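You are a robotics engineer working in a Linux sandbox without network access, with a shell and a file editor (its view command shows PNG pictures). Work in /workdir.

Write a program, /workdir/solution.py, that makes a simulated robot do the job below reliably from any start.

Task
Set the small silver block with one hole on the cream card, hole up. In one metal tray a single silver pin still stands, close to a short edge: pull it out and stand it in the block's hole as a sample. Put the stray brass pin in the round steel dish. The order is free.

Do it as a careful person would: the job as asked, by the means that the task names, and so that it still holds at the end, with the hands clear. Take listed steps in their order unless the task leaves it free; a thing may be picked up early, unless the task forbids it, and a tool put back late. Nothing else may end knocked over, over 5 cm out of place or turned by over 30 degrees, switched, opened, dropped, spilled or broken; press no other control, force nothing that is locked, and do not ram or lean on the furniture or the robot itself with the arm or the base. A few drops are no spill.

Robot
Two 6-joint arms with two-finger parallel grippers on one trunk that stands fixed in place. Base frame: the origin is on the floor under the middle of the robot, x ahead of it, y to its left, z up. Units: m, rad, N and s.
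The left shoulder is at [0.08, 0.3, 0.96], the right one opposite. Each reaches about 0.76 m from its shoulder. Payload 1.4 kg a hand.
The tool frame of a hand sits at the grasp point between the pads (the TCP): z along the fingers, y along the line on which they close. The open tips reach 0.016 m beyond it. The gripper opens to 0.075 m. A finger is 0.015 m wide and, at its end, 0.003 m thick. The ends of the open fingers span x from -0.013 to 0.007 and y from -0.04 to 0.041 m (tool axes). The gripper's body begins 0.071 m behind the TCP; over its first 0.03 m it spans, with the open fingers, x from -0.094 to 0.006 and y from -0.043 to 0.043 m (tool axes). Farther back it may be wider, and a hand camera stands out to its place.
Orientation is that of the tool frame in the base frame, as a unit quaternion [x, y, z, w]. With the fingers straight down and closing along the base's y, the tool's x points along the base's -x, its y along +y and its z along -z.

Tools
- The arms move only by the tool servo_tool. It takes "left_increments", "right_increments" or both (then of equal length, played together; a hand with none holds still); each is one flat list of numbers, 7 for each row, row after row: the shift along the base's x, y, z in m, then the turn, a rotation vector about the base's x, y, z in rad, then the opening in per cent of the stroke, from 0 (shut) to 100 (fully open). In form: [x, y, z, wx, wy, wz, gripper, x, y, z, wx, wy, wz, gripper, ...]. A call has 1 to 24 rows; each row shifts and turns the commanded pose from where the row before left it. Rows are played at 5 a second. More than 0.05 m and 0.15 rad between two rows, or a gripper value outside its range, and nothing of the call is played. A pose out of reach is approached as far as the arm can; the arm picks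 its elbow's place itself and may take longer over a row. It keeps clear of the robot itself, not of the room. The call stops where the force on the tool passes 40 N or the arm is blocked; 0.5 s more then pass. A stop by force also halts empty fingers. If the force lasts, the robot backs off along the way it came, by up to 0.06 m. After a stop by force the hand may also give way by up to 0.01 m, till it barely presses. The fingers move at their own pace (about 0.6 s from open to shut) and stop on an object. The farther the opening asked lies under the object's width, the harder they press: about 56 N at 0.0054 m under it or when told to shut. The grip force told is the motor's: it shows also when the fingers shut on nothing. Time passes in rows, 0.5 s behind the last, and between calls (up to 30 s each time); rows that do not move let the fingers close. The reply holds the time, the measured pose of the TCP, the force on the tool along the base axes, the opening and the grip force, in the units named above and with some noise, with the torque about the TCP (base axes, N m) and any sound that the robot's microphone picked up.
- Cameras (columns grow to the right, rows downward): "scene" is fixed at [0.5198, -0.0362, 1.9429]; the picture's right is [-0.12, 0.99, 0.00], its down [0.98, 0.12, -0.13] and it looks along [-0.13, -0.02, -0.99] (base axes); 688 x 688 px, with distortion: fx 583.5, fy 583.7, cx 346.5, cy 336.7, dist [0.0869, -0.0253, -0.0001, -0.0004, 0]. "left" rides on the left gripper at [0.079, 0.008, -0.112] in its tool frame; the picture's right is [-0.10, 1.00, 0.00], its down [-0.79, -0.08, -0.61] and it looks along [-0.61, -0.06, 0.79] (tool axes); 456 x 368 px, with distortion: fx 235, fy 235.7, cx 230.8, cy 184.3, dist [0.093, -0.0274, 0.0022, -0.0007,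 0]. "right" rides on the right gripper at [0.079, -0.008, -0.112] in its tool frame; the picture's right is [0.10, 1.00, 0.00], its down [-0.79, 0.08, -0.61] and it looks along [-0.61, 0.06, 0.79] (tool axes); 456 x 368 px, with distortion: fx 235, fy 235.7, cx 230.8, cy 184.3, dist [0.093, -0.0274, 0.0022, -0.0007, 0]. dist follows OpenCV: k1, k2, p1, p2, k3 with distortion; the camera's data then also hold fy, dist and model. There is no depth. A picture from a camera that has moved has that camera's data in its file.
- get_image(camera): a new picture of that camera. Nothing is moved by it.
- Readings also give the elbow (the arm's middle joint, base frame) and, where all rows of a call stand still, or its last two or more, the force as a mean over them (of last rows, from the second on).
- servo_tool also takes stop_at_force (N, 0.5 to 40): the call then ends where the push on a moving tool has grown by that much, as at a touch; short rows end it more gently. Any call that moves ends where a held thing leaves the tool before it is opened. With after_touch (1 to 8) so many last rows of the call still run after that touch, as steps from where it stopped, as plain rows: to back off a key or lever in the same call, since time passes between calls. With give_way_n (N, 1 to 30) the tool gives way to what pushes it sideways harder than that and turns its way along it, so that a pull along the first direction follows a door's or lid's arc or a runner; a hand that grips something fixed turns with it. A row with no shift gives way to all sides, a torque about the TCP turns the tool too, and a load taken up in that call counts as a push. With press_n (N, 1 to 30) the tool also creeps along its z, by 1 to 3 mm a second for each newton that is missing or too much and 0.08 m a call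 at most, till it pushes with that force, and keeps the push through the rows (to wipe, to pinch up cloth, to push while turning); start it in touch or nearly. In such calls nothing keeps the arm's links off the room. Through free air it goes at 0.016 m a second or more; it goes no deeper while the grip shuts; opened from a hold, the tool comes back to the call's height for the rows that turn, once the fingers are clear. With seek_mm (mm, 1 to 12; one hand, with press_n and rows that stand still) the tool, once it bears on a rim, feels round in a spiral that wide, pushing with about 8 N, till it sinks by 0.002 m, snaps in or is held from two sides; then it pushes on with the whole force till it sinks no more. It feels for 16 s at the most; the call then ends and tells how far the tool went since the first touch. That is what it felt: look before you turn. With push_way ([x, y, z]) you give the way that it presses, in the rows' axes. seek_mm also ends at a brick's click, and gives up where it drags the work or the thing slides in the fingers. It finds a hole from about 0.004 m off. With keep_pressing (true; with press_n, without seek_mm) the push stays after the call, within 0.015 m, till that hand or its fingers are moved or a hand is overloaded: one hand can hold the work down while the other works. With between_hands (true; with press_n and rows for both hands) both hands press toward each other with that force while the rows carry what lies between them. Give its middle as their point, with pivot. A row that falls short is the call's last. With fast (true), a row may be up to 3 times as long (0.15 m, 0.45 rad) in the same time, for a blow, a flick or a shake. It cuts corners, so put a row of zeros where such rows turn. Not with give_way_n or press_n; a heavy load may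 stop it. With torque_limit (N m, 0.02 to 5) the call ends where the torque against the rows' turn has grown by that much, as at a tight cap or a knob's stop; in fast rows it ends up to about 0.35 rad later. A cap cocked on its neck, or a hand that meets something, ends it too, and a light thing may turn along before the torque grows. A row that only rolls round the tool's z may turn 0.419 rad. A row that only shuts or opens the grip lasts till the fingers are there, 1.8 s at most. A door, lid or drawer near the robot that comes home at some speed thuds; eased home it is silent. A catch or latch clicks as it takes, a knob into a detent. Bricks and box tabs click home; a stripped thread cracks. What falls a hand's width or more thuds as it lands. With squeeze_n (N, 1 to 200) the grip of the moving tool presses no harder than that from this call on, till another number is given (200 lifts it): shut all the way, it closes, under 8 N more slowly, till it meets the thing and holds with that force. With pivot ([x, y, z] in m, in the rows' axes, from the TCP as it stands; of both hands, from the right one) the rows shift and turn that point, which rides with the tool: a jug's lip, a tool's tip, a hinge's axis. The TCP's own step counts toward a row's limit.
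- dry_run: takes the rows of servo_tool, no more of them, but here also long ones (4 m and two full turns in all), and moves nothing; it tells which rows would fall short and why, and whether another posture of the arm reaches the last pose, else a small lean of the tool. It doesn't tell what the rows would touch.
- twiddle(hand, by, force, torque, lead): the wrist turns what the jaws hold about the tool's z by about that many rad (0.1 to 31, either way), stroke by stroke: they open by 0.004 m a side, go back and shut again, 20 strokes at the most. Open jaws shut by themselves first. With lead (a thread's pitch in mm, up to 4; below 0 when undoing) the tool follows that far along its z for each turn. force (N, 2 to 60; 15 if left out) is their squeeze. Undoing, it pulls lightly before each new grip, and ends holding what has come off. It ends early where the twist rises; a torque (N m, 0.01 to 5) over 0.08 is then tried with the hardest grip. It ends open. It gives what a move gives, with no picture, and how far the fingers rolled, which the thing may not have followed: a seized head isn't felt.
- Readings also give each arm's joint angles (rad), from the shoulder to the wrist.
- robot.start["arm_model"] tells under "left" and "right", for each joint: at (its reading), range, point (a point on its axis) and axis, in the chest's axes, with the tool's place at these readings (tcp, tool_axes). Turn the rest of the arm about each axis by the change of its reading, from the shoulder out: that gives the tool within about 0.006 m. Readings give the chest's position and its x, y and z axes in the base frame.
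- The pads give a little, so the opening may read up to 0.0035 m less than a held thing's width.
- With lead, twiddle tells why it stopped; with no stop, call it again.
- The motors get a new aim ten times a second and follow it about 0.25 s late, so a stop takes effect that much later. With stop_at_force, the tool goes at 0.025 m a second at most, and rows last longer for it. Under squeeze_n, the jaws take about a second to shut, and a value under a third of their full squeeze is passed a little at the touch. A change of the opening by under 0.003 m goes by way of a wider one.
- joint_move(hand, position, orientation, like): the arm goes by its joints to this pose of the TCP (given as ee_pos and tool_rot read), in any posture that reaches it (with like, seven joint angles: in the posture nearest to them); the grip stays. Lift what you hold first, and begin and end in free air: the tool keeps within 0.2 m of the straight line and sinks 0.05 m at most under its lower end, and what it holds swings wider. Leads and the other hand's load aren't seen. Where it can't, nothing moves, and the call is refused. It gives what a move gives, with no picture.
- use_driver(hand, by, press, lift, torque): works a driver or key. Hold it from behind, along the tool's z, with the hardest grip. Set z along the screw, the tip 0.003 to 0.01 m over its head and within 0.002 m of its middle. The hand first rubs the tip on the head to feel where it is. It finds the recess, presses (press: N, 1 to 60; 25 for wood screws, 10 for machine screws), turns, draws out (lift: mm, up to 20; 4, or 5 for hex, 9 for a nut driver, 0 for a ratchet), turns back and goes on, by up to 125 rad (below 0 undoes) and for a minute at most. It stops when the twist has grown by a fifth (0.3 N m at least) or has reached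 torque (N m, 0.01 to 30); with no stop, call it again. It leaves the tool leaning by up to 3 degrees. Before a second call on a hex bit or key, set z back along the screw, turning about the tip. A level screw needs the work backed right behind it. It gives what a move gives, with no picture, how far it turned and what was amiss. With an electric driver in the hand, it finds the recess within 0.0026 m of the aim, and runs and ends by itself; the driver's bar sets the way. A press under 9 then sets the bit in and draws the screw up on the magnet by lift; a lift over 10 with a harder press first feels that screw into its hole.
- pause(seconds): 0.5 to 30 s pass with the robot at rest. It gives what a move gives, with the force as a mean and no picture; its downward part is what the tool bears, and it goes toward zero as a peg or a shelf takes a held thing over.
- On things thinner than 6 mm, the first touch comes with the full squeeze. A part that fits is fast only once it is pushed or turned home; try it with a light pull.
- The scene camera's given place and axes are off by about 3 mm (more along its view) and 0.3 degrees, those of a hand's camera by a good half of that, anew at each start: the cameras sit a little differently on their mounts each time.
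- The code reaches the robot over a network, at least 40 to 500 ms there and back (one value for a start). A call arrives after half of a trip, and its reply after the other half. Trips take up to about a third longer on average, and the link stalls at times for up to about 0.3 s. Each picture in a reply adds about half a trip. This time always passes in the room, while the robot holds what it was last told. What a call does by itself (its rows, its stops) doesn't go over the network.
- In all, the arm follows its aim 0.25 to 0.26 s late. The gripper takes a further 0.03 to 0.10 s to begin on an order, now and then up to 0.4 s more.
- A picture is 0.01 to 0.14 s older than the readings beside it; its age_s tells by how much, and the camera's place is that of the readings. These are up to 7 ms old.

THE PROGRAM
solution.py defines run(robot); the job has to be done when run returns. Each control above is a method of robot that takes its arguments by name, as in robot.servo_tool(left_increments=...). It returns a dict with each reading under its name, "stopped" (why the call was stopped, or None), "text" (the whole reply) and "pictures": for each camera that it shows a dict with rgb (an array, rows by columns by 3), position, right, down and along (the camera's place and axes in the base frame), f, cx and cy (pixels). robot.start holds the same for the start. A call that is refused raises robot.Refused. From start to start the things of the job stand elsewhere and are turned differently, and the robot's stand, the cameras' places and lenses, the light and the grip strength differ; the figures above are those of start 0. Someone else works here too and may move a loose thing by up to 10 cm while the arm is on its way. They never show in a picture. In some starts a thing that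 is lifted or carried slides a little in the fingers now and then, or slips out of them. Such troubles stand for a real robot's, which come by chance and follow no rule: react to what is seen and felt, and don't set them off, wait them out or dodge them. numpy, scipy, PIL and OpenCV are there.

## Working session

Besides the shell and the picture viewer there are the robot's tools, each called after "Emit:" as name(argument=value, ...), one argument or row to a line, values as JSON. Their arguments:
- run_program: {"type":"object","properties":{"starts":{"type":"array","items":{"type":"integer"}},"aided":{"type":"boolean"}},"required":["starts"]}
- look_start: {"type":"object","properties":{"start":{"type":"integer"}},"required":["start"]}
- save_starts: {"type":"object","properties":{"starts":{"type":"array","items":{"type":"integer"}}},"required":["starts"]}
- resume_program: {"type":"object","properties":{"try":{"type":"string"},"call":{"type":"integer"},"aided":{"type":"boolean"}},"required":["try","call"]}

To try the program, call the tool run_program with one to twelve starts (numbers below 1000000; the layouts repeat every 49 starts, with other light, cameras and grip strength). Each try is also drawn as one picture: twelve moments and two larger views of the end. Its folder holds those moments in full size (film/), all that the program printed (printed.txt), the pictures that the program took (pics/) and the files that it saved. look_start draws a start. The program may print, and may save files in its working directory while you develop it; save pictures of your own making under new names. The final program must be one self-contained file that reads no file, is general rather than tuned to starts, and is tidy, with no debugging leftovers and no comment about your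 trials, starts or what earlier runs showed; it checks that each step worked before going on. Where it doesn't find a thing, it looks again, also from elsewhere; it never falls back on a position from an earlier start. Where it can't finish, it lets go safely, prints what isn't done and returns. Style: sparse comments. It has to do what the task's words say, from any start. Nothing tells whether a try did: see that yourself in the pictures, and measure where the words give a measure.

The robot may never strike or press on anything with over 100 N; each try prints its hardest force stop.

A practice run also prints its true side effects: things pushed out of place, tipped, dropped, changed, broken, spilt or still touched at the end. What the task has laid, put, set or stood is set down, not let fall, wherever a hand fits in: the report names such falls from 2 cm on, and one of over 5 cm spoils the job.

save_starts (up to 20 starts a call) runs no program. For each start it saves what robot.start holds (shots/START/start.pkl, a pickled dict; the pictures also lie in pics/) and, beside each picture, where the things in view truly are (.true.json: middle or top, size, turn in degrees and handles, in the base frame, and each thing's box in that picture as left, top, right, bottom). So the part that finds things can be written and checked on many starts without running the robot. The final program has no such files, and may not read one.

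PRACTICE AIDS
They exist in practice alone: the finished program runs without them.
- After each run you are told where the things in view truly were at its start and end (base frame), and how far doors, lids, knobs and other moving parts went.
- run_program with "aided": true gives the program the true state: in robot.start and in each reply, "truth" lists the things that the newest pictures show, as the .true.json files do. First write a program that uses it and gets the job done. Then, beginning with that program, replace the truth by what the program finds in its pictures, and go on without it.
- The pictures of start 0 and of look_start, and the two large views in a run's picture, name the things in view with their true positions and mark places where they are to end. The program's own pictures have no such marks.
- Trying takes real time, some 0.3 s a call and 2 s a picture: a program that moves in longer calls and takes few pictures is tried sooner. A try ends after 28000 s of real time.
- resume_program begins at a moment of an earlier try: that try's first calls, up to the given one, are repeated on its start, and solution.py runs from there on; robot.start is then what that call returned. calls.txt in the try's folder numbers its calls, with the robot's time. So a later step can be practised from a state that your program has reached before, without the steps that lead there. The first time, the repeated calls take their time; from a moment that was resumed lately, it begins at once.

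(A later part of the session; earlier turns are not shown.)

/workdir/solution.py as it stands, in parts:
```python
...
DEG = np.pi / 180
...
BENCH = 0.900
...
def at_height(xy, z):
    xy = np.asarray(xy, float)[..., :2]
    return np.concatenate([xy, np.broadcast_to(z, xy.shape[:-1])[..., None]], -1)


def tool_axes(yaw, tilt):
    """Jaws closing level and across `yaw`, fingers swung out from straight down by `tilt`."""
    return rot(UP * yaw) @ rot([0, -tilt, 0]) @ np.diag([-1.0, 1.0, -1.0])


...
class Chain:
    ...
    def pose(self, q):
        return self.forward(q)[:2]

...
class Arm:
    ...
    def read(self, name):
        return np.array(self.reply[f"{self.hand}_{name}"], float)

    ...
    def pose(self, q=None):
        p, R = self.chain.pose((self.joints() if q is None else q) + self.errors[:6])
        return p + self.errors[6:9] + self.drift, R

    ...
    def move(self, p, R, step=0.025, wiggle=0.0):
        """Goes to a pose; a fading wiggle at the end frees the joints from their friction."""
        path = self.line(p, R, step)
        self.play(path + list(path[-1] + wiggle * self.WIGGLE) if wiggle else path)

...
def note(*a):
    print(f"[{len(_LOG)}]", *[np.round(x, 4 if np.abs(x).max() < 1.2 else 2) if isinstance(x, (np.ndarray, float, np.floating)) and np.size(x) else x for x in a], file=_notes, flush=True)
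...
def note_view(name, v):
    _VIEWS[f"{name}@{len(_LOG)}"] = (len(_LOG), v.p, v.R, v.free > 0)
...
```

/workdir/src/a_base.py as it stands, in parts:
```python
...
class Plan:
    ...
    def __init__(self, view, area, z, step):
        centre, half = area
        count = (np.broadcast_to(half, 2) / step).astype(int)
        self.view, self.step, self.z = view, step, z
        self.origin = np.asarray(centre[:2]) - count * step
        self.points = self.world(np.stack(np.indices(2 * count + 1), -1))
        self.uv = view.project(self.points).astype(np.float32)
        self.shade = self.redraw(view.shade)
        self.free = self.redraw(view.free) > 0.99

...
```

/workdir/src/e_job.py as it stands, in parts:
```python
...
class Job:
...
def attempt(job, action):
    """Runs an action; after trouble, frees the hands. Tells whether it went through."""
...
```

```bash
cd /workdir && cat src/d_arm.py src/z_shim.py
```

```text
# ---------------------------------------------------------------- the arms

class Chain:
    """Kinematics of one arm, from the model that the robot gives."""

    def __init__(self, start, hand):
        model, chest = start["arm_model"][hand], np.array(start["chest position"])
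        self.used = [i for i, axis in enumerate(model["axis"]) if np.any(axis)]
        self.home = np.array(model["at"])[self.used]
        self.limits = np.array(model["range"])[self.used]
        self.points = np.array(model["point"])[self.used] + chest
        axes = np.array(model["axis"])[self.used]
        self.axes = axes / norm(axes)[:, None]
        self.tcp = np.array(model["tcp"]) + chest
        self.R = Rotation.from_matrix(np.array(model["tool_axes"]).T).as_matrix()
        upper, fore = np.diff(self.points[1:4], axis=0)
        self.straight = self.home[2] - np.arccos(upper @ fore / norm(upper) / norm(fore))

    def forward(self, q):
        R, shift, axes, points = np.eye(3), np.zeros(3), np.empty((6, 3)), np.empty((6, 3))
        for i, (axis, point, angle) in enumerate(zip(self.axes, self.points, q - self.home)):
            axes[i], points[i] = R @ axis, R @ point + shift
            R = R @ rot(axis * angle)
            shift = points[i] - R @ point
        return R @ self.tcp + shift, R @ self.R, axes, points

    def pose(self, q):
        return self.forward(q)[:2]

    def inverse(self, p, R, q):
        q = np.array(q, float)
        for _ in range(20):
            p0, R0, axes, points = self.forward(q)
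            error = np.r_[p - p0, rotvec(R @ R0.T)]
            if np.abs(error).max() < 1e-5:
                return q
            J = np.vstack([np.cross(axes, p0 - points).T, axes.T])
            change = np.linalg.solve(J.T @ J + 1e-7 * np.eye(6), J.T @ error)
            q += change * min(1.0, 0.5 / np.abs(change).max())
            q[2] = max(q[2], self.straight + 0.04)
        return None

    def confine(self, q):
        low = np.maximum(self.limits[:, 0], [-9, -9, self.straight + 0.1, -9, -9, -9])
        return np.clip(q, low + 0.01, self.limits[:, 1] - 0.01)

    def allows(self, q, margin=0.02, bend=0.15):
        return (q is not None and q[2] > self.straight + bend
                and np.all((q > self.limits[:, 0] + margin) & (q < self.limits[:, 1] - margin)))


class Arm:
    """One arm. Its poses are true ones: readings corrected by what its camera has seen."""

    # Expected size of the errors in the joints' zeros, the arm's foot and the camera's axes.
    SPREAD = np.r_[np.array([0.7, 0.7, 0.7, 3, 2.5, 2.5]) * DEG, 0.01, 0.006, 0.01, [0.2 * DEG] * 3]

    STIFFNESS = np.array([80.0, 80.0, 80.0, 10.0, 10.0, 10.0])
    SIDEWAYS = np.array([1, 0, 0, 0, 1, 1])
    WIGGLE = np.outer([1.4, -1.2, 1.0, -0.8, 0.6, -0.4, 0.2, 0.0], [0.006, 0.012, -0.014, 0.008, 0.006, 0.006])

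    def __init__(self, robot, hand):
        self.robot, self.hand, self.reply = robot, hand, robot.start
        self.chain = Chain(robot.start, hand)
        self.side = np.sign(self.chain.points[0][1])
        self.goal = self.aim = self.chain.home
        self.lead, self.load = np.zeros(6), 0.0
        self.grip, self.held = 100.0, None
        view = View(robot.start["pictures"][hand])
        self.mount_R = self.chain.R.T @ view.R
        self.mount_told = self.chain.R.T @ (view.p - self.chain.tcp)
        self.mount = self.mount_told.copy()
        self.errors, self.drift = np.zeros(12), np.zeros(3)
        self.sightings, self.tips = [], {}

    def read(self, name):
        return np.array(self.reply[f"{self.hand}_{name}"], float)

    def joints_at(self, p, R):
        coarse = self.read("joint angles")[self.chain.used]
        fine = self.chain.inverse(p, R, coarse)
        return coarse if fine is None else fine

    def joints(self):
        return self.joints_at(self.read("ee_pos"), Rotation.from_quat(self.read("tool_rot")).as_matrix())

    def pose(self, q=None):
        p, R = self.chain.pose((self.joints() if q is None else q) + self.errors[:6])
        return p + self.errors[6:9] + self.drift, R

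    def solve(self, p, R, **margins):
        q = self.chain.inverse(p - self.errors[6:9] - self.drift, R, self.goal)
        q = None if q is None else q - self.errors[:6]
        return q if self.chain.allows(q, **margins) else None

    def bearing(self, place):
        away = place - self.chain.points[0]
        return np.arctan2(away[1], away[0])

    def look(self):
        """A picture from the hand once it has come to rest, with the fingers left out."""
        p = self.read("ee_pos")
        for _ in range(4):
            time.sleep(0.2)
            view = View(self.robot.get_image(camera=self.hand)["pictures"][self.hand])
            R = view.R @ self.mount_R.T
            before, p = p, view.p - R @ self.mount_told
            if norm(p - before) < 0.001:
                break
            note("   moving", norm(p - before) * 1e3)
        view.joints = self.joints_at(p, R)
        p, R = self.tool_of(self.posed(view))
        for side in (-1, 1):
            sections = p + (FINGER + [0, self.read("opening") / 2, 0]) * [1, side, 1] @ R.T
            for pair in zip(sections, sections[1:]):
                view = view.without(pair)
        return view

    def posed(self, view):
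        p, R = self.pose(view.joints)
        view.p, view.R = p + R @ self.mount, R @ rot(self.errors[9:]) @ self.mount_R
        return view

    def tool_of(self, view):
        R = view.R @ (rot(self.errors[9:]) @ self.mount_R).T
        return view.p - R @ self.mount, R

    def point(self, local, view=None):
        """Where a point of the tool is now, or was in a view."""
        p, R = self.tool_of(view) if view else self.pose()
        return p + R @ local

    def calibrate(self, view):
        """Fits the arm's errors to all views whose true pose is known, this one included."""
        self.sightings = [s for s in self.sightings if np.abs(s[0] - view.joints).max() > 0.05][-7:]
        self.sightings.append((view.joints, view.p, view.R))
        self.drift = np.zeros(3)

        def misfit(x):
            self.errors, rows = x * self.SPREAD, [x]
            for q, seen_p, seen_R in self.sightings:
                p, R = self.pose(q)
                rows.append(rotvec(seen_R @ (R @ rot(self.errors[9:]) @ self.mount_R).T) / (0.15 * DEG))
                rows.append((seen_p - p - R @ self.mount) / 0.0008)
            return np.concatenate(rows)

        self.drift = 0.0008 * misfit(least_squares(misfit, self.errors / self.SPREAD, max_nfev=4).x)[-3:]

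    def seat_camera(self):
        """Finds the camera's true place on the hand from where it sees the open fingertips."""
        view = self.look()
        note_view("seat" + self.hand, view)
        view.p, view.R = self.mount_told, self.mount_R
        for finger, near in enumerate(view.project(FINGERTIPS)):
            tip = find_fingertip(view.shade, near)
            if tip is not None:
                self.tips[finger] = tip

        def misfit(x):
            view.p = self.mount_told + 0.002 * x
            return np.r_[(view.project(FINGERTIPS) - [self.tips[0], self.tips[1]]).ravel() / 0.3, x]

        if len(self.tips) == 2:
            fit = least_squares(misfit, np.zeros(3))
            if fit.cost < 20:
                self.mount = self.mount_told + 0.002 * fit.x
            else:
                self.tips = {}
        note("mount", len(self.tips) == 2, (self.mount - self.mount_told) * 1e3)

    def play(self, path):
        """Goes through these postures, with the command leading by what friction and load take away."""
        before, aims = self.aim - self.goal, []
        for share, q in zip(np.linspace(0, 1, len(path) + 1)[1:], path):
            p, R, axes, points = self.chain.forward(q)
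            lead = self.lead + self.load * np.cross(axes, p + R @ PINCH - points)[:, 2] / self.STIFFNESS
            aims.append(self.chain.confine(q + before + min(2 * share, 1) * (lead - before)))
        for first in range(0, len(aims), 24):
            rows, (p, R) = [], self.chain.pose(self.aim)
            for q in aims[first:first + 24]:
                next_p, next_R = self.chain.pose(q)
                rows += [*(next_p - p), *rotvec(next_R @ R.T), self.grip]
                p, R = next_p, next_R
            self.reply = self.robot.servo_tool(**{f"{self.hand}_increments": [float(x) for x in rows]})
            self.aim = q
            if self.reply["stopped"] or "out of reach" in self.reply["text"]:
                note("STOPPED", self.reply["text"])
                self.goal = self.aim = self.joints()
                self.load = 0.0
                self.check_hold()
                raise Trouble(f"the {self.hand} arm was stopped")
        self.goal = path[-1]
        self.check_hold()

    def check_hold(self):
        if self.held and self.width() < self.held - 0.003:
            self.held, self.load = None, 0.0
            raise Trouble(f"the {self.hand} hand has lost its hold")

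    def nearest(self, p, R):
        """The posture for a pose, with the hand leaning outward as far as the arm needs."""
        outward = np.cross(heading(self.bearing(p)), UP)
        postures = (self.solve(p, rot(outward * angle) @ R) for angle in np.arange(0, 0.6, 0.015))
        return next((q for q in postures if q is not None), None)

    def line(self, p, R, step):
        """Postures along the straight way to a pose, or along the joints' way where that is barred."""
        goal = self.nearest(p, R)
        if goal is None:
            raise Trouble("a place is out of reach")
        p0, R0 = self.pose(self.goal)
        turn = rotvec(self.pose(goal)[1] @ R0.T)
        if norm(rotvec(self.pose(goal)[1] @ R.T)) > 0.01: note("   leaning", norm(rotvec(self.pose(goal)[1] @ R.T)))
        count = int(max(norm(p - p0) / step, norm(turn) / 0.1, np.abs(goal - self.goal).max() / 0.13)) + 1
        ramp = 3 if count > 1 and step > 0.006 else 1
        path = [self.solve(p0 + s * (p - p0), rot(s * turn) @ R0) for s in eased(count, ramp)]
        if any(q is None for q in path):
            path = [self.goal + s * (goal - self.goal) for s in eased(3 * count // 2 + 1, ramp)]
        if ramp > 1:
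            # A shoulder that lifts the arm trails behind, which would let the hand dip.
            for q, change in zip(path, np.diff(path, axis=0)):
                q[1] += np.clip(2 * change[1], -0.025, 0.0)
        return path

    def move(self, p, R, step=0.025, wiggle=0.0):
        """Goes to a pose; a fading wiggle at the end frees the joints from their friction."""
        path = self.line(p, R, step)
        self.play(path + list(path[-1] + wiggle * self.WIGGLE) if wiggle else path)

    def lag(self):
        return self.pose(self.aim)[0] - self.pose()[0]

    def settle(self, p, R, tolerance=0.001, tries=4):
        for _ in range(tries):
            self.move(p, R, 0.006, wiggle=1.0)
            note("   settle", (p - self.pose()[0]) * 1e3)
            if np.all(np.abs(p - self.pose()[0]) < [tolerance, tolerance, 0.003]):
                break
            self.lead = np.clip(self.lead + 0.6 * (self.goal - self.joints()), -0.03, 0.03)

    def descend(self, p, R, stride=0.0025):
        """Creeps down to a pose; tells whether the tool came to bear on something before that."""
        goal, now = self.pose(self.goal)[0], self.pose()[0]
        while now[2] > p[2] + 0.0005:
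            goal = goal + np.clip((p - now) * [0.5, 0.5, 1], [-0.0005, -0.0005, -stride], [0.0005, 0.0005, -0.001])
            self.move(goal, R, 0.0015)
            before, now = now, self.pose()[0]
            note("   sink", (now - p) * 1e3, self.lag() * 1e3)
            if self.lag()[2] < -0.006 and goal[2] < now[2] - 0.007 and now[2] > before[2] - 0.0006:
                self.lead = self.lead * self.SIDEWAYS
                self.move(at_height(p, now[2] - 0.002), R, 0.0015)
                return True
        return False

    def bear(self, load):
        self.load = load
        self.play([self.goal] * 12)

    def jaws(self, width):
        self.grip, self.held = float(np.clip(100 * width / STROKE, 0, 100)), None
        self.play([self.goal] * 2)

    def take(self, width):
        self.jaws(0.0)
        note("width", self.width() * 1e3)
        if not width - 0.0035 < self.width() < width + 0.003:
            raise Trouble(f"the {self.hand} hand has missed its grip")
        self.held = self.width()

    def set_down(self, p, R):
        """Lowers what the hand holds till it rests; p is where the tool is expected to be by then."""
        self.move(p + UP * 0.004, R, 0.003)
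        self.bear(0.0)
        if not self.descend(p - UP * 0.015, R):
            raise Trouble("the ground was not felt")

    def width(self):
        return float(self.read("opening"))

    def lean(self, places, yaws, least, point=PINCH):
        """The least tilt at which a point of the tool gets to all these places, if there is one."""
        for tilt in np.arange(least, 62 * DEG, 2 * DEG):
            axes = [tool_axes(yaw, tilt) for yaw in np.broadcast_to(yaws, len(places))]
            if all(self.solve(p - R @ point, R, margin=0.07, bend=0.4) is not None for p, R in zip(places, axes)):
                return tilt
        return None

    def hover(self, place, tilt):
        """Brings the empty hand to a place in free air, or as near to it as the arm reaches."""
        yaw = self.bearing(place)
        for short in np.arange(0, 0.4, 0.02):
            p = place - short * heading(yaw)
            found = self.lean([p], yaw, tilt, np.zeros(3))
            if found is not None and found < 50 * DEG:
                return self.move(p, tool_axes(yaw, found))
        raise Trouble("a place is out of reach")

    def withdraw(self):
        """Draws the hand up and back till it is clear of all things."""
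        p, R = self.pose()
        path = [self.nearest(p + way_out(R) * rise, R) for rise in np.arange(0.004, CLEAR - p[2], 0.005)]
        path = [q for q in path if q is not None]
        self.lead = self.lead * self.SIDEWAYS
        if len(path) > 1:
            self.play(path)

    def park(self, swing=60 * DEG):
        self.withdraw()
        p = at_height(self.chain.points[0] + 0.27 * heading(self.side * swing), 1.03)
        if norm(p - self.pose()[0]) > 0.03:
            self.move(p, tool_axes(self.side * swing, 15 * DEG))


def eased(count, ramp):
    """Shares of a way, in steps of at most 1 / count that grow and shrink over `ramp` steps."""
    steps = np.minimum(np.arange(1, count + ramp), ramp)
    steps = np.minimum(steps, steps[::-1])
    return np.cumsum(steps) / steps.sum()


def way_out(R):
    """Up and back along the fingers, by one unit of height."""
    return (UP - R[:, 2]) / (1 - R[2, 2])


def find_fingertip(shade, near):
    """The point of a dark finger that rises from below in the picture, if the ground behind it is plain."""
    zoom, size = 4, np.array([30, 32])
    corner = np.round(near).astype(int) - [15, 14]
    patch = np.exp(shade[corner[1]:corner[1] + size[1], corner[0]:corner[0] + size[0]])
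    patch = cv2.resize(patch, None, fx=zoom, fy=zoom, interpolation=cv2.INTER_CUBIC)
    dark, light = np.percentile(patch[-6 * zoom:], 15), np.percentile(patch[:12 * zoom], 30)
    labels, _ = ndimage.label(patch < (dark + light) / 2)
    if light < 1.7 * dark or not labels[-1].any():
        return None
    rows, columns = np.nonzero(labels == np.argmax(np.bincount(labels[-1])[1:]) + 1)
    end = columns[rows < rows.min() + 5 * zoom]
    if min(rows.min(), end.min(), zoom * size[0] - 1 - end.max()) == 0 or not 6.5 < np.ptp(end) / zoom < 11:
        return None
    tip = np.array([columns[rows < rows.min() + 3 * zoom].mean(), rows.min()])
    return corner + (tip + 0.5) / zoom - 0.5




import pickle as _pickle, time as _time
_LOG = []
_REPLAY = None
class _Rec:
    def __init__(s, r):
        s._r = r; s.start = r.start; s.Refused = r.Refused; s._old = []
        if _REPLAY:
            s.start, old = _pickle.load(open(f'/workdir/runs/{_REPLAY[0]}/log.pkl', 'rb')); s._old = old[:_REPLAY[1]]
    def __getattr__(s, n):
        def g(**kw):
            if len(_LOG) < len(s._old):
                m, k, r = s._old[len(_LOG)]; assert m == n and set(k) == set(kw), (len(_LOG), m, n, k.keys(), kw.keys())
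            else: r = getattr(s._r, n)(**kw)
            _LOG.append((n, kw, r)); return r
        return g
def note(*a):
    print(f"[{len(_LOG)}]", *[np.round(x, 4 if np.abs(x).max() < 1.2 else 2) if isinstance(x, (np.ndarray, float, np.floating)) and np.size(x) else x for x in a], file=_notes, flush=True)
_VIEWS = {}
def note_view(name, v):
    _VIEWS[f"{name}@{len(_LOG)}"] = (len(_LOG), v.p, v.R, v.free > 0)
def note_truth(*names):
    for r in _LOG[::-1]:
        if r[0] == 'get_image':
            note('      truth', [(t['name'], t['centre'], t['tilt'], t['yaw']) for t in r[2].get('truth', []) if t['name'] in names]) if 'truth' in r[2] else 0
            return
_run = run
def run(robot):
    global _notes
    _notes = open('notes.txt', 'w')
    np.set_printoptions(precision=4, suppress=True, linewidth=200)
    rec = _Rec(robot); t0 = _time.time()
    try: _run(rec)
    finally:
        note('real time', _time.time() - t0, 'cpu', _time.process_time())
        _pickle.dump((rec.start, _LOG), open('log.pkl', 'wb')); _pickle.dump(_VIEWS, open('views2.pkl', 'wb')); _notes.close()
```

```bash
cd /workdir && sed -n 1,290p src/e_job.py
```

```text
# ---------------------------------------------------------------- room for the hand

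def finger_points(width):
    edges = np.concatenate([np.linspace(a, b, 5, endpoint=False) for a, b in zip(FINGER[:2], FINGER[1:3])])
    one = edges.reshape(-1, 3) + [0, width / 2, 0]
    return np.concatenate([one, one * [1, -1, 1]])


def gap_to_wall(dish, points):
    depth = (DISH_RIM - points[..., 2]) / (DISH_RIM - DISH_FLOOR)
    inner = np.interp(depth, [0, 1], [DISH_RADIUS - 0.0015, DISH_FLOOR_RADIUS])
    return np.maximum(inner - norm(dish.local(points)), points[..., 2] - DISH_RIM)


def berth(arm, dish, others, endwise, tilts):
    """The best way to lay a held pin into the dish: its merit, the fingertips' place and the tool's axes."""
    grid = np.mgrid[-0.024:0.025:0.003, -0.024:0.025:0.003, 0:0.016:0.003].reshape(3, -1).T
    grid = grid[norm(grid[:, :2]) < 0.025]
    tips, found = at_height(dish.place, DISH_FLOOR + 0.001) + grid, []
    fingers = finger_points((PIN_LENGTH if endwise else 2 * PIN_RADIUS) + 0.005) - TIP
    for yaw in arm.bearing(dish.place) + np.arange(-80, 81, 8) * DEG:
        tilt = arm.lean([at_height(dish.place, OVER_DISH)], yaw, tilts[0], TIP)
        if tilt is None or tilt > tilts[1]:
            continue
        R = tool_axes(yaw, tilt)
        hand = tips[:, None] + fingers @ R.T
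        pin = tips[:, None] + Thing(UP * 0.002, yaw + endwise * np.pi / 2).world(PIN_AXIS)
        wall = np.minimum(gap_to_wall(dish, hand).min(1), gap_to_wall(dish, pin).min(1) - 0.002)
        room = np.full(len(tips), 0.007)
        for other in others:
            room = np.minimum(room, gap_to_pin(other, at_height(pin, other.place[2])).min(1) - PIN_RADIUS)
            room = np.minimum(room, gap_to_pin(other, hand).min(1))
        merit = (room + 3 * np.minimum(wall - 0.004, 0) + np.minimum(wall - 0.007, 0) - 0.5 * grid[:, 2]
                 - 0.05 * norm(grid[:, :2]) - 0.002 * tilt - 0.001 * abs(yaw - arm.bearing(dish.place)))
        for i in np.argsort(-merit)[:15]:
            if arm.solve(at_height(tips[i], OVER_DISH) - R @ TIP, R, margin=0.05, bend=0.33) is not None:
                found.append((merit[i], tips[i], R))
                break
    return max(found, key=lambda way: way[0], default=None)


def first(things):
    return next(filter(None, things), None)


def sideways(shift, R):
    return R[:, 1] * (R[:, 1] @ shift)


def around(thing, half):
    return thing.place, half


def rests_on(block, card):
    return np.all(np.abs(card.local(block.box(BLOCK_SIZE))) < CARD_SIZE / 2 + 0.001)


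# ---------------------------------------------------------------- the job

class Job:
    def __init__(self, robot):
        self.robot = robot
        self.left, self.right = self.arms = Arm(robot, "left"), Arm(robot, "right")
        self.tray = self.block = self.card = self.dish = self.brass = self.scene = None
        self.pin_stands = self.brass_in_dish = self.inspected = False
        self.sights, self.missed = {}, []
        self.refuge = self.silver_foot = self.block_seen = None

    def overhead(self):
        self.scene = View(self.robot.get_image(camera="scene")["pictures"]["scene"])
        note_view("scene", self.scene)
        return self.scene

    def overheads(self):
        """Views from above, with the arms out of the way in one place after another."""
        for swing in (60, 78, 42):
            for arm in self.arms:
                arm.park(swing * DEG)
            yield self.overhead()

    def glances(self):
        """Views of the bench with the areas to search in them: from above, then from the hands."""
        bench = self.tray.place - [0.045, 0.05, 0.0], [0.235, 0.55]
        yield self.scene, bench
        for view in self.overheads():
            yield view, bench
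        for arm in self.arms:
            self.study_tray(arm)
            for ahead, aside in ((0.0, 0.03), (0.08, 0.2), (-0.08, 0.2), (0.0, 0.36)):
                spot = self.tray.place + [ahead, aside * arm.side, 0.0]
                arm.hover(spot + UP * 0.09, 16 * DEG)
                yield arm.look(), (spot, 0.15)
            arm.park()

    def beside_tray(self, view):
        return view.without(self.tray.box(TRAY_SIZE))

    def survey(self):
        """Finds all things anew."""
        tray = first(find_tray(view, ([0.55, 0.0], [0.3, 0.45])) for view in self.overheads())
        if tray is None:
            raise Trouble("the tray is not to be seen")
        if self.tray and norm(tray.box(TRAY_SIZE) - self.tray.box(TRAY_SIZE)).max() > 0.004:
            self.sights = {}
            for arm in self.arms:
                arm.sightings = []
        self.tray, self.block, self.card, self.dish, self.brass = tray, None, None, None, None
        for view, area in self.glances():
            beside = self.beside_tray(view)
            self.card = self.card or find_card(beside, area)
            self.dish = self.dish or find_dish(beside, area)
            self.block = self.block or self.spot_block(view, area)
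            self.brass = self.brass or self.spot_brass(view, area)
            if self.brass and self.dish:
                self.brass_in_dish = norm(self.dish.local(self.brass.place)) < DISH_FLOOR_RADIUS
            note("survey", self.tray, self.block, self.card, self.dish, self.brass)
            if self.block and self.card and (self.brass_in_dish or self.brass and self.dish):
                break
        if self.block:
            self.block_seen = self.scene, self.block
        for arm in self.arms:
            arm.park()

    def confirm(self, name, expected, seen, slack):
        """How far from its expected place a hand sees a thing. One that it misses is first looked for anew."""
        note("confirm", name, seen and (seen.place - expected.place) * 1e3)
        if seen and norm(seen.place - expected.place) < slack and abs(wrap(seen.yaw - expected.yaw, np.pi)) < 0.2:
            return seen.place - expected.place
        if any(norm(place - expected.place) < 0.003 for place in self.missed):
            return np.zeros(3)
        self.missed.append(expected.place)
        raise Trouble(f"the {name} is not where it was")

    def ground(self, points, margin=0.0):
        """The height of the tray or the bench under these points."""
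        return np.where((np.abs(self.tray.local(points)) < TRAY_SIZE / 2 + margin).all(-1), TRAY_TOP, BENCH)

    def spot_block(self, view, area):
        rest = self.beside_tray(view)
        if self.dish:
            rest = rest.without(self.dish.world(ring(DISH_RADIUS + 0.003, 16)))
        if not self.pin_stands and self.silver_foot is None:
            return find_empty_block(rest, area)
        earlier, block = self.block_seen
        if view is self.scene:
            rest = rest.changed_since(earlier, block.box(BLOCK_SIZE))
        return find_block(rest, area, block)

    def spot_brass(self, view, area):
        pin = find_brass(view, area, TRAY_TOP + PIN_RADIUS)
        if pin and self.ground(pin.place) == TRAY_TOP:
            return pin
        return find_brass(view, area, BENCH + PIN_RADIUS)

    def fits(self, arm, p, R, width, floor):
        """Whether the hand is clear of the tray, the dish and the bench, working on a surface this high."""
        camera = p + R @ arm.mount - UP * 0.018 + at_height(ring(0.02, 6), 0.0)
        points = np.concatenate([p + finger_points(width) @ R.T, camera])
        top = self.ground(points, 0.003)
        if self.dish:
            top = np.where(norm(self.dish.local(points)) < DISH_RADIUS + 0.004, DISH_RIM, top)
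        return np.all((points[:, 2] > top + 0.003) | (top <= floor)) and camera[0, 2] > self.ground(camera).max()

    def sight(self, arm):
        """Looks from the hand, and corrects the arm's poses by the tray's holes where they show well."""
        view = arm.look()
        found = fit_to_tray(view, self.tray)
        if found:
            fitted, holes, sure = found
            note("sight", holes, sure, (fitted.p - view.p) * 1e3)
            slack = (0.008 if sure else 0.004) if arm.sightings else 0.045 * sure
            if holes > 90 and norm(fitted.p - view.p) < slack:
                arm.calibrate(fitted)
                note_view("sight" + arm.hand, fitted)
                return fitted
            if holes > 220 and sure and not arm.held:
                arm.sightings = []
                raise Trouble("the tray is not where it was")
        return view

    def study_tray(self, arm):
        """Takes two views of the tray from the hand, which also put the arm's poses right."""
        arm.grip, views = 100.0, []
        for aside in (0.2, 0.27, 0.34, 0.23):
            if len(arm.tips) < 2:
                bare = self.tray.place + [-0.03, aside * arm.side, 0.0]
                arm.hover(at_height(bare - 0.075 * heading(arm.bearing(bare)), CLEAR), 16 * DEG)
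                arm.seat_camera()
        for back, aside, above, tilt in ((0.03, 0.05, 0.09, 20), (0.04, 0.07, 0.06, 25),
                                         (0.05, 0.02, 0.08, 22), (0.02, 0.04, 0.07, 18)):
            if len(views) < 2:
                arm.hover(self.tray.place + [-back, aside * arm.side, above], tilt * DEG)
                views += [view for view in [self.sight(arm)] if view.fitted]
        if len(views) < 2:
            arm.sightings = []
            raise Trouble("the tray is not where it was")
        self.sights[arm.hand] = views
        return views

    def let_go(self, arm):
        """Sets down what the hand still holds where it is safe, and draws the hand back."""
        if arm.held:
            p, R, height = self.refuge
            try:
                arm.move(at_height(arm.pose()[0], height), arm.pose()[1], 0.005)
                arm.move(at_height(p, height), R, 0.012)
                arm.set_down(p, R)
            except Trouble:
                if arm.held:
                    arm.bear(0.0)
                    arm.descend(at_height(arm.pose()[0], BENCH), arm.pose()[1])
        if arm.grip == 0:
            arm.jaws(arm.width() + 0.01)
        arm.withdraw()

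    # -------- brass pin

    def brass_grip(self, pin, others):
        """How to take the brass pin, by its ends or its sides, and where to lay it down."""
        arm, found = self.left, []
        tip, bearing = pin.place - UP * 0.0023, arm.bearing(pin.place)
        for endwise, skew in ((True, 0), (False, 0), (False, 20 * DEG), (False, 40 * DEG)):
            off = wrap(pin.yaw + endwise * np.pi / 2 - bearing, np.pi)
            yaw = bearing + off - np.clip(off, -skew, skew)
            least = arm.lean([tip + UP * 0.02], yaw, 16 * DEG, TIP)
            for tilt in [] if least is None else [least] if endwise else np.arange(least, 56 * DEG, 12 * DEG):
                R, width = tool_axes(yaw, tilt), 0.054 if endwise else 0.02 + 0.014 * skew
                laying = (10 * DEG, 58 * DEG) if endwise else (tilt - 6 * DEG, tilt + 6 * DEG)
                way = berth(arm, self.dish, others, endwise, laying)
                if way and self.fits(arm, tip - R @ TIP, R, width, self.ground(tip)):
                    held = PIN_LENGTH if endwise else 2 * PIN_RADIUS
                    found.append((way[0] - 0.004 * skew - 0.002 * tilt, (R, width, held, way[1:])))
        if not found:
            raise Trouble("the brass pin or the dish is out of reach")
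        return best_of(found)

    def pick_brass(self, pin, R, width, held):
        """Takes up the lying pin with the very ends of the fingers."""
        arm = self.left
        p = at_height(pin.place - R @ NIP, pin.place[2] - 0.0022 - R[2] @ TIP)
        arm.grip = 100 * width / STROKE
        arm.move(p + way_out(R) * 0.05, R)
        seen = self.spot_brass(self.sight(arm), around(pin, 0.05))
        p = p + sideways(self.confirm("brass pin", pin, seen, 0.009), R)
        arm.settle(p + way_out(R) * 0.018, R, 0.003)
        self.sight(arm)
        arm.settle(p + UP * 0.008, R)
        arm.descend(p + UP * (0.001 if pin.place[2] > TRAY_TOP else -0.007), R)
        arm.take(held)
        self.refuge = arm.pose()[0], R, CARRY - R[2] @ TIP
        arm.move(p + UP * 0.014, R, 0.004)
        arm.move(p + UP * 0.014 + way_out(R) * (self.refuge[2] - p[2] - 0.014), R, 0.008)

    def lay_brass(self, tip, R, held):
        arm = self.left
        back = self.dish.local(arm.point(TIP))
        for place in (self.dish.world(0.085 * back / norm(back)), tip):
            arm.move(at_height(place, CARRY) - R @ TIP, R, 0.015)
        arm.move(at_height(tip, OVER_DISH + 0.014) - R @ TIP, R, 0.006)
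        view = arm.look()
        note_view("dish", view)
        seen = find_dish(self.beside_tray(view), around(self.dish, 0.08))
        p = tip + sideways(self.confirm("dish", self.dish, seen, 0.016), R) - R @ TIP
        arm.settle(p + UP * 0.022, R, 0.0015)
        arm.descend(p, R, 0.004)
        if arm.pose()[0][2] > p[2] + 0.012:
            raise Trouble("the hand does not get down into the dish")
        arm.jaws(held + 0.003)
        arm.withdraw()
        self.brass_in_dish = True

    def stow_brass(self):
        arm = self.left
        if not (self.brass and self.dish):
            raise Trouble("the brass pin or the dish is not to be seen")
        pin = self.spot_brass(self.study_tray(arm)[0], around(self.brass, 0.04))
        if pin is None or self.ground(self.brass.place) == BENCH:
            pin = self.brass
        R, width, held, way = self.brass_grip(pin, pins_in_dish(self.scene, self.dish))
        note("grip", held, np.arccos(-R[2, 2]) / DEG)
        self.pick_brass(pin, R, width, held)
        self.lay_brass(*way, held)

    # -------- silver pin

    def look_at_block(self):
        """A close view of the block, which also tells whether its pin is gone."""
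        arm = self.right
        if not self.block:
            raise Trouble("the block is not to be seen")
```

```bash
cd /workdir && sed -n 291,545p src/e_job.py
```

```text
        arm.grip = 100.0
        arm.hover(at_height(self.block.place - 0.02 * heading(arm.bearing(self.block.place)), 0.985), 16 * DEG)
        view = self.beside_tray(arm.look())
        note_view("block", view)
        empty = find_empty_block(view, around(self.block, 0.06))
        note("empty", empty and hole_showing(view, empty.place) * 1e3)
        if self.pin_stands and empty and hole_showing(view, empty.place) > 0.004:
            self.pin_stands = False
            raise Trouble("the block's hole is empty")
        self.inspected = True
        return view

    def find_silver(self):
        """The foot of the silver pin where it stands."""
        if "left" not in self.sights:
            self.study_tray(self.left)
            self.left.park()
        self.study_tray(self.right)
        if self.silver_foot is not None:
            return self.silver_foot
        hole = find_standing_pin(self.sights["left"] + self.sights["right"], self.tray)
        if hole is None:
            raise Trouble("no pin stands in the tray")
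        return hole - UP * (PIN_LENGTH - PIN_PROUD)

    def pull_pin(self, stand):
        """Lifts the standing pin; gives its foot in the tool's axes and the tilt that keeps it upright."""
        arm = self.right
        pinch = stand + UP * (PIN_LENGTH - 0.007)
        tilts = []
        for spare in (0.02, 0.06):
            places = [at_height(stand, TRAY_TOP + 0.05),
                      self.block.place + UP * 0.048 + spare * heading(arm.bearing(self.block.place))]
            tilts.append(arm.lean(places, [arm.bearing(place) for place in places], 28 * DEG))
        if tilts[0] is None:
            raise Trouble("the silver pin or the block is out of reach")
        tilt = max(tilts[0], min(tilts[1] or 0.0, 38 * DEG))
        note("tilt", tilt / DEG)
        R = tool_axes(arm.bearing(stand), tilt)
        p = pinch - R @ PINCH
        arm.grip = 35.0
        arm.move(p + way_out(R) * 0.03, R)
        sighted = self.sight(arm).fitted
        arm.settle(p, R, 0.002)
        for _ in range(3):
            sighted |= self.sight(arm).fitted
            if np.all(np.abs((p - arm.pose()[0]) @ R) < [0.002, 0.001, 0.002]):
                break
            arm.settle(p, R, 0.0008, tries=2)
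        if self.silver_foot is None:
            self.confirm("tray", self.tray, self.tray if sighted else None, 0.001)
        self.sights, self.silver_foot = {}, None
        arm.take(2 * PIN_RADIUS)
        p, R = arm.tool_of(self.sight(arm))
        foot = (stand - p) @ R * [1, 0, 1]
        note("foot", (stand - p) @ R * 1e3)
        self.refuge = p, R, BLOCK_TOP + 0.014 - R[2] @ foot
        arm.move(at_height(p, self.refuge[2]), R, 0.003)
        arm.lead = arm.lead * arm.SIDEWAYS
        return foot, np.arctan2(-R[2, 0], -R[2, 2])

    def land_pin(self, foot, tilt, beyond):
        """Sets the pin's foot on the block, this far beyond the hole; gives the hole and the tool's axes."""
        arm = self.right
        for _ in range(3):
            yaw = arm.bearing(self.block.place)
            R = tool_axes(yaw, tilt)
            offset = beyond * heading(yaw) - R @ foot
            arm.move(self.block.place + offset + UP * 0.015, R, 0.015, wiggle=1.0)
            self.refuge = self.block.place + offset, R, self.refuge[2]
            view, area = self.beside_tray(arm.look()), around(self.block, 0.14)
            note_view("hover", view)
            block = find_empty_block(view, area)
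            if block and norm(block.place - self.block.place) < 0.02:
                break
            if block is None:
                arm.move(self.block.place + offset + UP * 0.06 - 0.05 * heading(yaw), R, 0.015)
                block = first(find_empty_block(self.beside_tray(look()), area) for look in (arm.look, self.overhead))
            note("block anew", block)
            self.block = block or self.block
        else:
            raise Trouble("the block is not where it was")
        hole = block.place
        for height in (0.01, 0.007):
            hole = track_hole(view, hole, arm.point(foot, view), 0.003)
            arm.settle(hole + offset + UP * height, R, tries=3)
            view = arm.look()
        hole = track_hole(view, hole, arm.point(foot, view), 0.003)
        arm.descend(hole + offset - UP * 0.019, R)
        return view.locate(view.project(hole), max(arm.point(foot)[2], BLOCK_TOP - 0.006)), R

    def cover_hole(self, foot, hole, R):
        """Draws the pin's foot back till it covers the hole; gives the foot's place when it does."""
        arm = self.right
        frame, goal, middle = rot(UP * arm.bearing(hole)), arm.pose(arm.goal)[0], -0.002
        for _ in range(24):
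            view = arm.look()
            showing = hole_showing(view, hole)
            if showing > 0.0025:
                hole = track_hole(view, hole, arm.point(foot, view), 0.001)
            beyond, aside, above = (arm.point(foot, view) - hole) @ frame
            note(" feel", np.array([beyond, aside, above]) * 1e3, showing * 1e3, arm.lag() @ frame * 1e3)
            if showing < 0.0003 or beyond < min(showing, 0.005) - 0.009 or above < -0.0015:
                break
            if showing < 0.004:
                middle = beyond - showing - 0.0006
            press = 0.001 if above > 0.0006 else np.clip(arm.lag()[2] + 0.0025, 0, 0.001)
            goal = goal - frame @ [0.0015 if showing > 0.0045 else 0.0009, np.clip(0.8 * aside, -0.001, 0.001), press]
            arm.move(goal, R, wiggle=0.6)
        return hole + middle * frame[:, 0]

    def insert(self, foot, hole, R):
        """Brings the pin's foot over the hole and presses lightly; tells whether it sank."""
        arm, top = self.right, hole[2]
        seen = hole  # note(
        hole = self.cover_hole(foot, hole, R)
        ahead, nudge = heading(arm.bearing(hole)), 0.0

        def push(force, shift, wiggle):
            arm.load = -force
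            arm.move(arm.pose()[0] + shift + sideways(hole - arm.point(foot), R), R, 0.002, wiggle)
            note(" seat", (arm.point(foot) - seen) @ rot(UP * arm.bearing(hole)) * 1e3)

        for force in (1.0, 1.5, 2.0, 2.0, 2.0):
            if arm.point(foot)[2] > top - 0.002:
                nudge = np.clip(0.5 * nudge + 1.3 * ahead @ (hole - arm.point(foot)), -0.001 * force, 0.005)
                push(force, nudge * ahead, 0.3 + 0.4 * force)
        for _ in range(6):
            if top - 0.017 < arm.point(foot)[2] < top - 0.002:
                push(0.5, -UP * 0.006, 0.7)
        arm.load = 0.0
        sunk = arm.point(foot)[2] < top - 0.011
        p = arm.pose()[0]
        arm.move(p if sunk else at_height(p, self.refuge[2]), R, 0.004)
        return sunk

    def stand_pin(self):
        arm = self.right
        if not self.block:
            raise Trouble("the block is not to be seen")
        foot, tilt = self.pull_pin(self.find_silver())
        try:
            for beyond, aside in np.array([[7, 0], [10, 1], [10, -1], [12, 0], [9, 2], [9, -2]]) / 1000:
                if self.insert(foot + [0, aside, 0], *self.land_pin(foot + [0, aside, 0], tilt, beyond)):
                    break
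            else:
                raise Trouble("the silver pin did not go into the hole")
        except Trouble:
            if arm.held:
                p, R, height = self.refuge
                arm.move(at_height(p, height), R, 0.01)
                arm.descend(p - UP * 0.035, R)
                self.silver_foot = arm.point(foot)
                arm.jaws(0.02)
            raise
        arm.jaws(0.025)
        arm.withdraw()
        self.pin_stands = True
        self.look_at_block()

    # -------- block

    def block_grip(self, block, goal):
        arm, found = self.right, []
        for quarter in range(4):
            yaw = wrap(block.yaw + quarter * np.pi / 2)
            held = BLOCK_SIZE[1 - quarter % 2]
            square = goal.yaw + quarter * np.pi / 2
            off = wrap(arm.bearing(goal.place) - square, np.pi)
            for end_yaw in (arm.bearing(goal.place) - off, arm.bearing(goal.place)):
                places = [at_height(thing.place, BLOCK_TOP + 0.018) for thing in (block, goal)]
                tilt = arm.lean(places, [yaw, end_yaw], 16 * DEG)
                if tilt is None or abs(yaw - arm.bearing(block.place)) > 80 * DEG:
                    continue
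                poses = [(at_height(place, BLOCK_TOP - 0.006) - R @ PINCH, R)
                         for place, R in zip(places, (tool_axes(yaw, tilt), tool_axes(end_yaw, tilt)))]
                for spare in (0.022, 0.012):
                    if all(self.fits(arm, *pose, held + spare, BENCH) for pose in poses):
                        cost = tilt + 8 * held - 20 * spare + 0.12 * abs(wrap(end_yaw - square, np.pi))
                        found.append((-cost, (*poses, held, held + spare)))
        if not found:
            raise Trouble("the block or the card is out of reach")
        return best_of(found)

    def set_block(self):
        arm = self.right
        if not (self.block and self.card):
            raise Trouble("the block or the card is not to be seen")
        if self.silver_foot is not None and norm(self.block.local(self.silver_foot)) < 0.035:
            raise Trouble("the silver pin stands loose on the block")
        (p, R), (end_p, end_R), held, width = self.block_grip(self.block, self.card)
        note("block grip", held, width, np.arccos(-R[2, 2]) / DEG)
        seen = find_block(self.look_at_block(), around(self.block, 0.06), self.block)
        p = p + sideways(self.confirm("block", self.block, seen, 0.014), arm.pose()[1])
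        arm.grip = 100 * width / STROKE
        arm.move(p + way_out(R) * 0.055, R)
        arm.settle(p + way_out(R) * 0.03, R, 0.002)
        arm.settle(p, R, 0.002)
        self.inspected = False
        arm.take(held)
        height = p[2] + 0.02 + self.ground(np.linspace(self.block.place, self.card.place), 0.04).max() - BENCH
        self.refuge = p, R, height
        arm.bear(BLOCK_WEIGHT)
        arm.move(at_height(p, height), R, 0.004)
        note("lifted", (arm.pose()[0] - p) * 1e3)
        # In short legs, since jaws that lose the block may shut on its pin and tow it.
        for share in eased(int(norm(end_p - p) / 0.03) + 1, 1):
            arm.move(at_height(p + share * (end_p - p), height), rot(share * rotvec(end_R @ R.T)) @ R, 0.012)
        note("carried", (arm.pose()[0] - end_p) * 1e3)
        arm.set_down(end_p, end_R)
        arm.jaws(width)
        arm.withdraw()

    def undone(self):
        on_card = self.block and self.card and rests_on(self.block, self.card)
        steps = ((self.brass_in_dish, self.stow_brass, "the brass pin is not in the dish"),
                 (self.pin_stands, self.stand_pin, "the silver pin does not stand in the block"),
                 (on_card, self.set_block, "the block is not on the card"),
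                 (self.inspected, self.look_at_block, "the block has not been checked from close by"))
        return [(step, words) for done, step, words in steps if not done]


def attempt(job, action):
    """Runs an action; after trouble, frees the hands. Tells whether it went through."""
    try:
        action()
        return True
    except (Trouble, job.robot.Refused) as trouble:
        print(f"Trouble: {trouble}.")
        note("TROUBLE", trouble)
    for arm in job.arms:
        for _ in range(2):
            with suppress(Trouble, job.robot.Refused):
                job.let_go(arm)
                break
    return False


def run(robot):
    job, tries = Job(robot), Counter()
    for arm in job.arms:
        arm.move(at_height(arm.pose()[0], 1.02), tool_axes(0, 14 * DEG))
    while attempt(job, job.survey) or attempt(job, job.survey):
        step = first(step for step, _ in job.undone() if tries[step] < TRIES)
        if step is None:
            break
        tries[step] += 1
        attempt(job, step)
    for _, words in job.undone():
        print(f"Not done: {words}.")
```

```bash
cd /workdir && python - <<'E'
import re
s=open('src/e_job.py').read()
old='''    job, tries = Job(robot), Counter()
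    for arm in job.arms:
        arm.move(at_height(arm.pose()[0], 1.02), tool_axes(0, 14 * DEG))
'''
new='''    job, tries = Job(robot), Counter()
    attempt(job, job.raise_hands)
'''
assert old in s
s=s.replace(old,new)
old='''    def overhead(self):
'''
new='''    def raise_hands(self):
        for arm in self.arms:
            arm.move(at_height(arm.pose()[0], BENCH + 0.12), tool_axes(0, 14 * DEG))

    def overhead(self):
'''
assert s.count(old)==1
s=s.replace(old,new)
open('src/e_job.py','w').write(s)
E
cat > final.py <<'E'
import glob, re
parts = []
for f in sorted(glob.glob('/workdir/src/[a-e]*.py')):
    lines = [l for l in open(f).read().split('\n') if 'note(' not in l and 'note_view(' not in l]
    parts.append('\n'.join(lines).strip('\n'))
open('/workdir/solution.py', 'w').write('\n\n\n'.join(parts) + '\n')
E
python final.py && python -m py_compile solution.py && wc solution.py && grep -n -i "note\|truth\|pickle\|open(" solution.py; awk 'length>120{print FILENAME": "FNR}' solution.py; python -m pyflakes solution.py 2>&1 | head; python -m pycodestyle --max-line-length=120 solution.py 2>&1 | head
python - <<'E'
import ast, collections
src=open('/workdir/solution.py').read()
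t=ast.parse(src)
loads=collections.Counter(n.id for n in ast.walk(t) if isinstance(n,ast.Name) and isinstance(n.ctx,ast.Load))
attrs=collections.Counter(n.attr for n in ast.walk(t) if isinstance(n,ast.Attribute) and isinstance(n.ctx,ast.Load))
for n in t.body:
    names=[]
    if isinstance(n,(ast.FunctionDef,ast.ClassDef)): names=[n.name]
    elif isinstance(n,ast.Assign): names=[x.id for x in n.targets if isinstance(x,ast.Name)]
    elif isinstance(n,(ast.Import,ast.ImportFrom)): names=[(a.asname or a.name) for a in n.names]
    for k in names:
        if not loads[k]: print('unused global',k)
    if isinstance(n,ast.ClassDef):
        for m in n.body:
            if isinstance(m,ast.FunctionDef) and not attrs[m.name] and not m.name.startswith('__'): print('unused method',m.name)
for n in ast.walk(t):
    if isinstance(n,ast.Attribute) and isinstance(n.ctx,ast.Store) and not attrs[n.attr]: print('unused attr',n.attr)
    if isinstance(n,ast.FunctionDef):
        st={x.id for x in ast.walk(n) if isinstance(x,ast.Name) and isinstance(x.ctx,ast.Store)}|{a.arg for a in n.args.args}
        ld={x.id for x in ast.walk(n) if isinstance(x,ast.Name) and isinstance(x.ctx,ast.Load)}
        if st-ld-{'_'}: print('unused local',n.name,st-ld-{'_'})
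import builtins
defined=set(dir(builtins))|{x.id for x in ast.walk(t) if isinstance(x,ast.Name) and isinstance(x.ctx,ast.Store)}|{x.arg for x in ast.walk(t) if isinstance(x,ast.arg)}|{x.name for x in ast.walk(t) if isinstance(x,(ast.FunctionDef,ast.ClassDef))}|{(a.asname or a.name) for x in ast.walk(t) if isinstance(x,(ast.Import,ast.ImportFrom)) for a in x.names}|{x.name for x in ast.walk(t) if isinstance(x,ast.ExceptHandler)}
print('undefined',set(loads)-defined)
E
grep -n "#" solution.py
```

```text
 1454  8010 66179 solution.py
python3.13: No module named pyflakes
python3.13: No module named pycodestyle
unused global run
unused local search {'score'}
unused attr view
undefined set()
56:# ---------------------------------------------------------------- geometry
104:# ---------------------------------------------------------------- pictures
218:# ---------------------------------------------------------------- the tray
344:# ---------------------------------------------------------------- outlines
441:# ---------------------------------------------------------------- the loose things
597:# ---------------------------------------------------------------- the arms
651:    # Expected size of the errors in the joints' zeros, the arm's foot and the camera's axes.
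811:            # A shoulder that lifts the arm trails behind, which would let the hand dip.
932:# ---------------------------------------------------------------- room for the hand
989:# ---------------------------------------------------------------- the job
1146:    # -------- brass pin
1212:    # -------- silver pin
1370:    # -------- block
1413:        # In short legs, since jaws that lose the block may shut on its pin and tow it.
```

```bash
cd /workdir && python - <<'E'
s=open('src/a_base.py').read()
old="self.view, self.step, self.z = view, step, z"
assert old in s
open('src/a_base.py','w').write(s.replace(old,"self.step, self.z = step, z"))
s=open('src/e_job.py').read()
old="# In short legs, since jaws that lose the block may shut on its pin and tow it."
assert old in s
open('src/e_job.py','w').write(s.replace(old,"# The hold is checked after each short leg."))
E
grep -n "plan\.view\|\.view\b" src/*.py; python final.py && python -m py_compile solution.py && cp solution.py final_v1.py && md5sum solution.py
```

```text
2ceeee1a63614bbc472fa6fd43f9b6d7  solution.py
```

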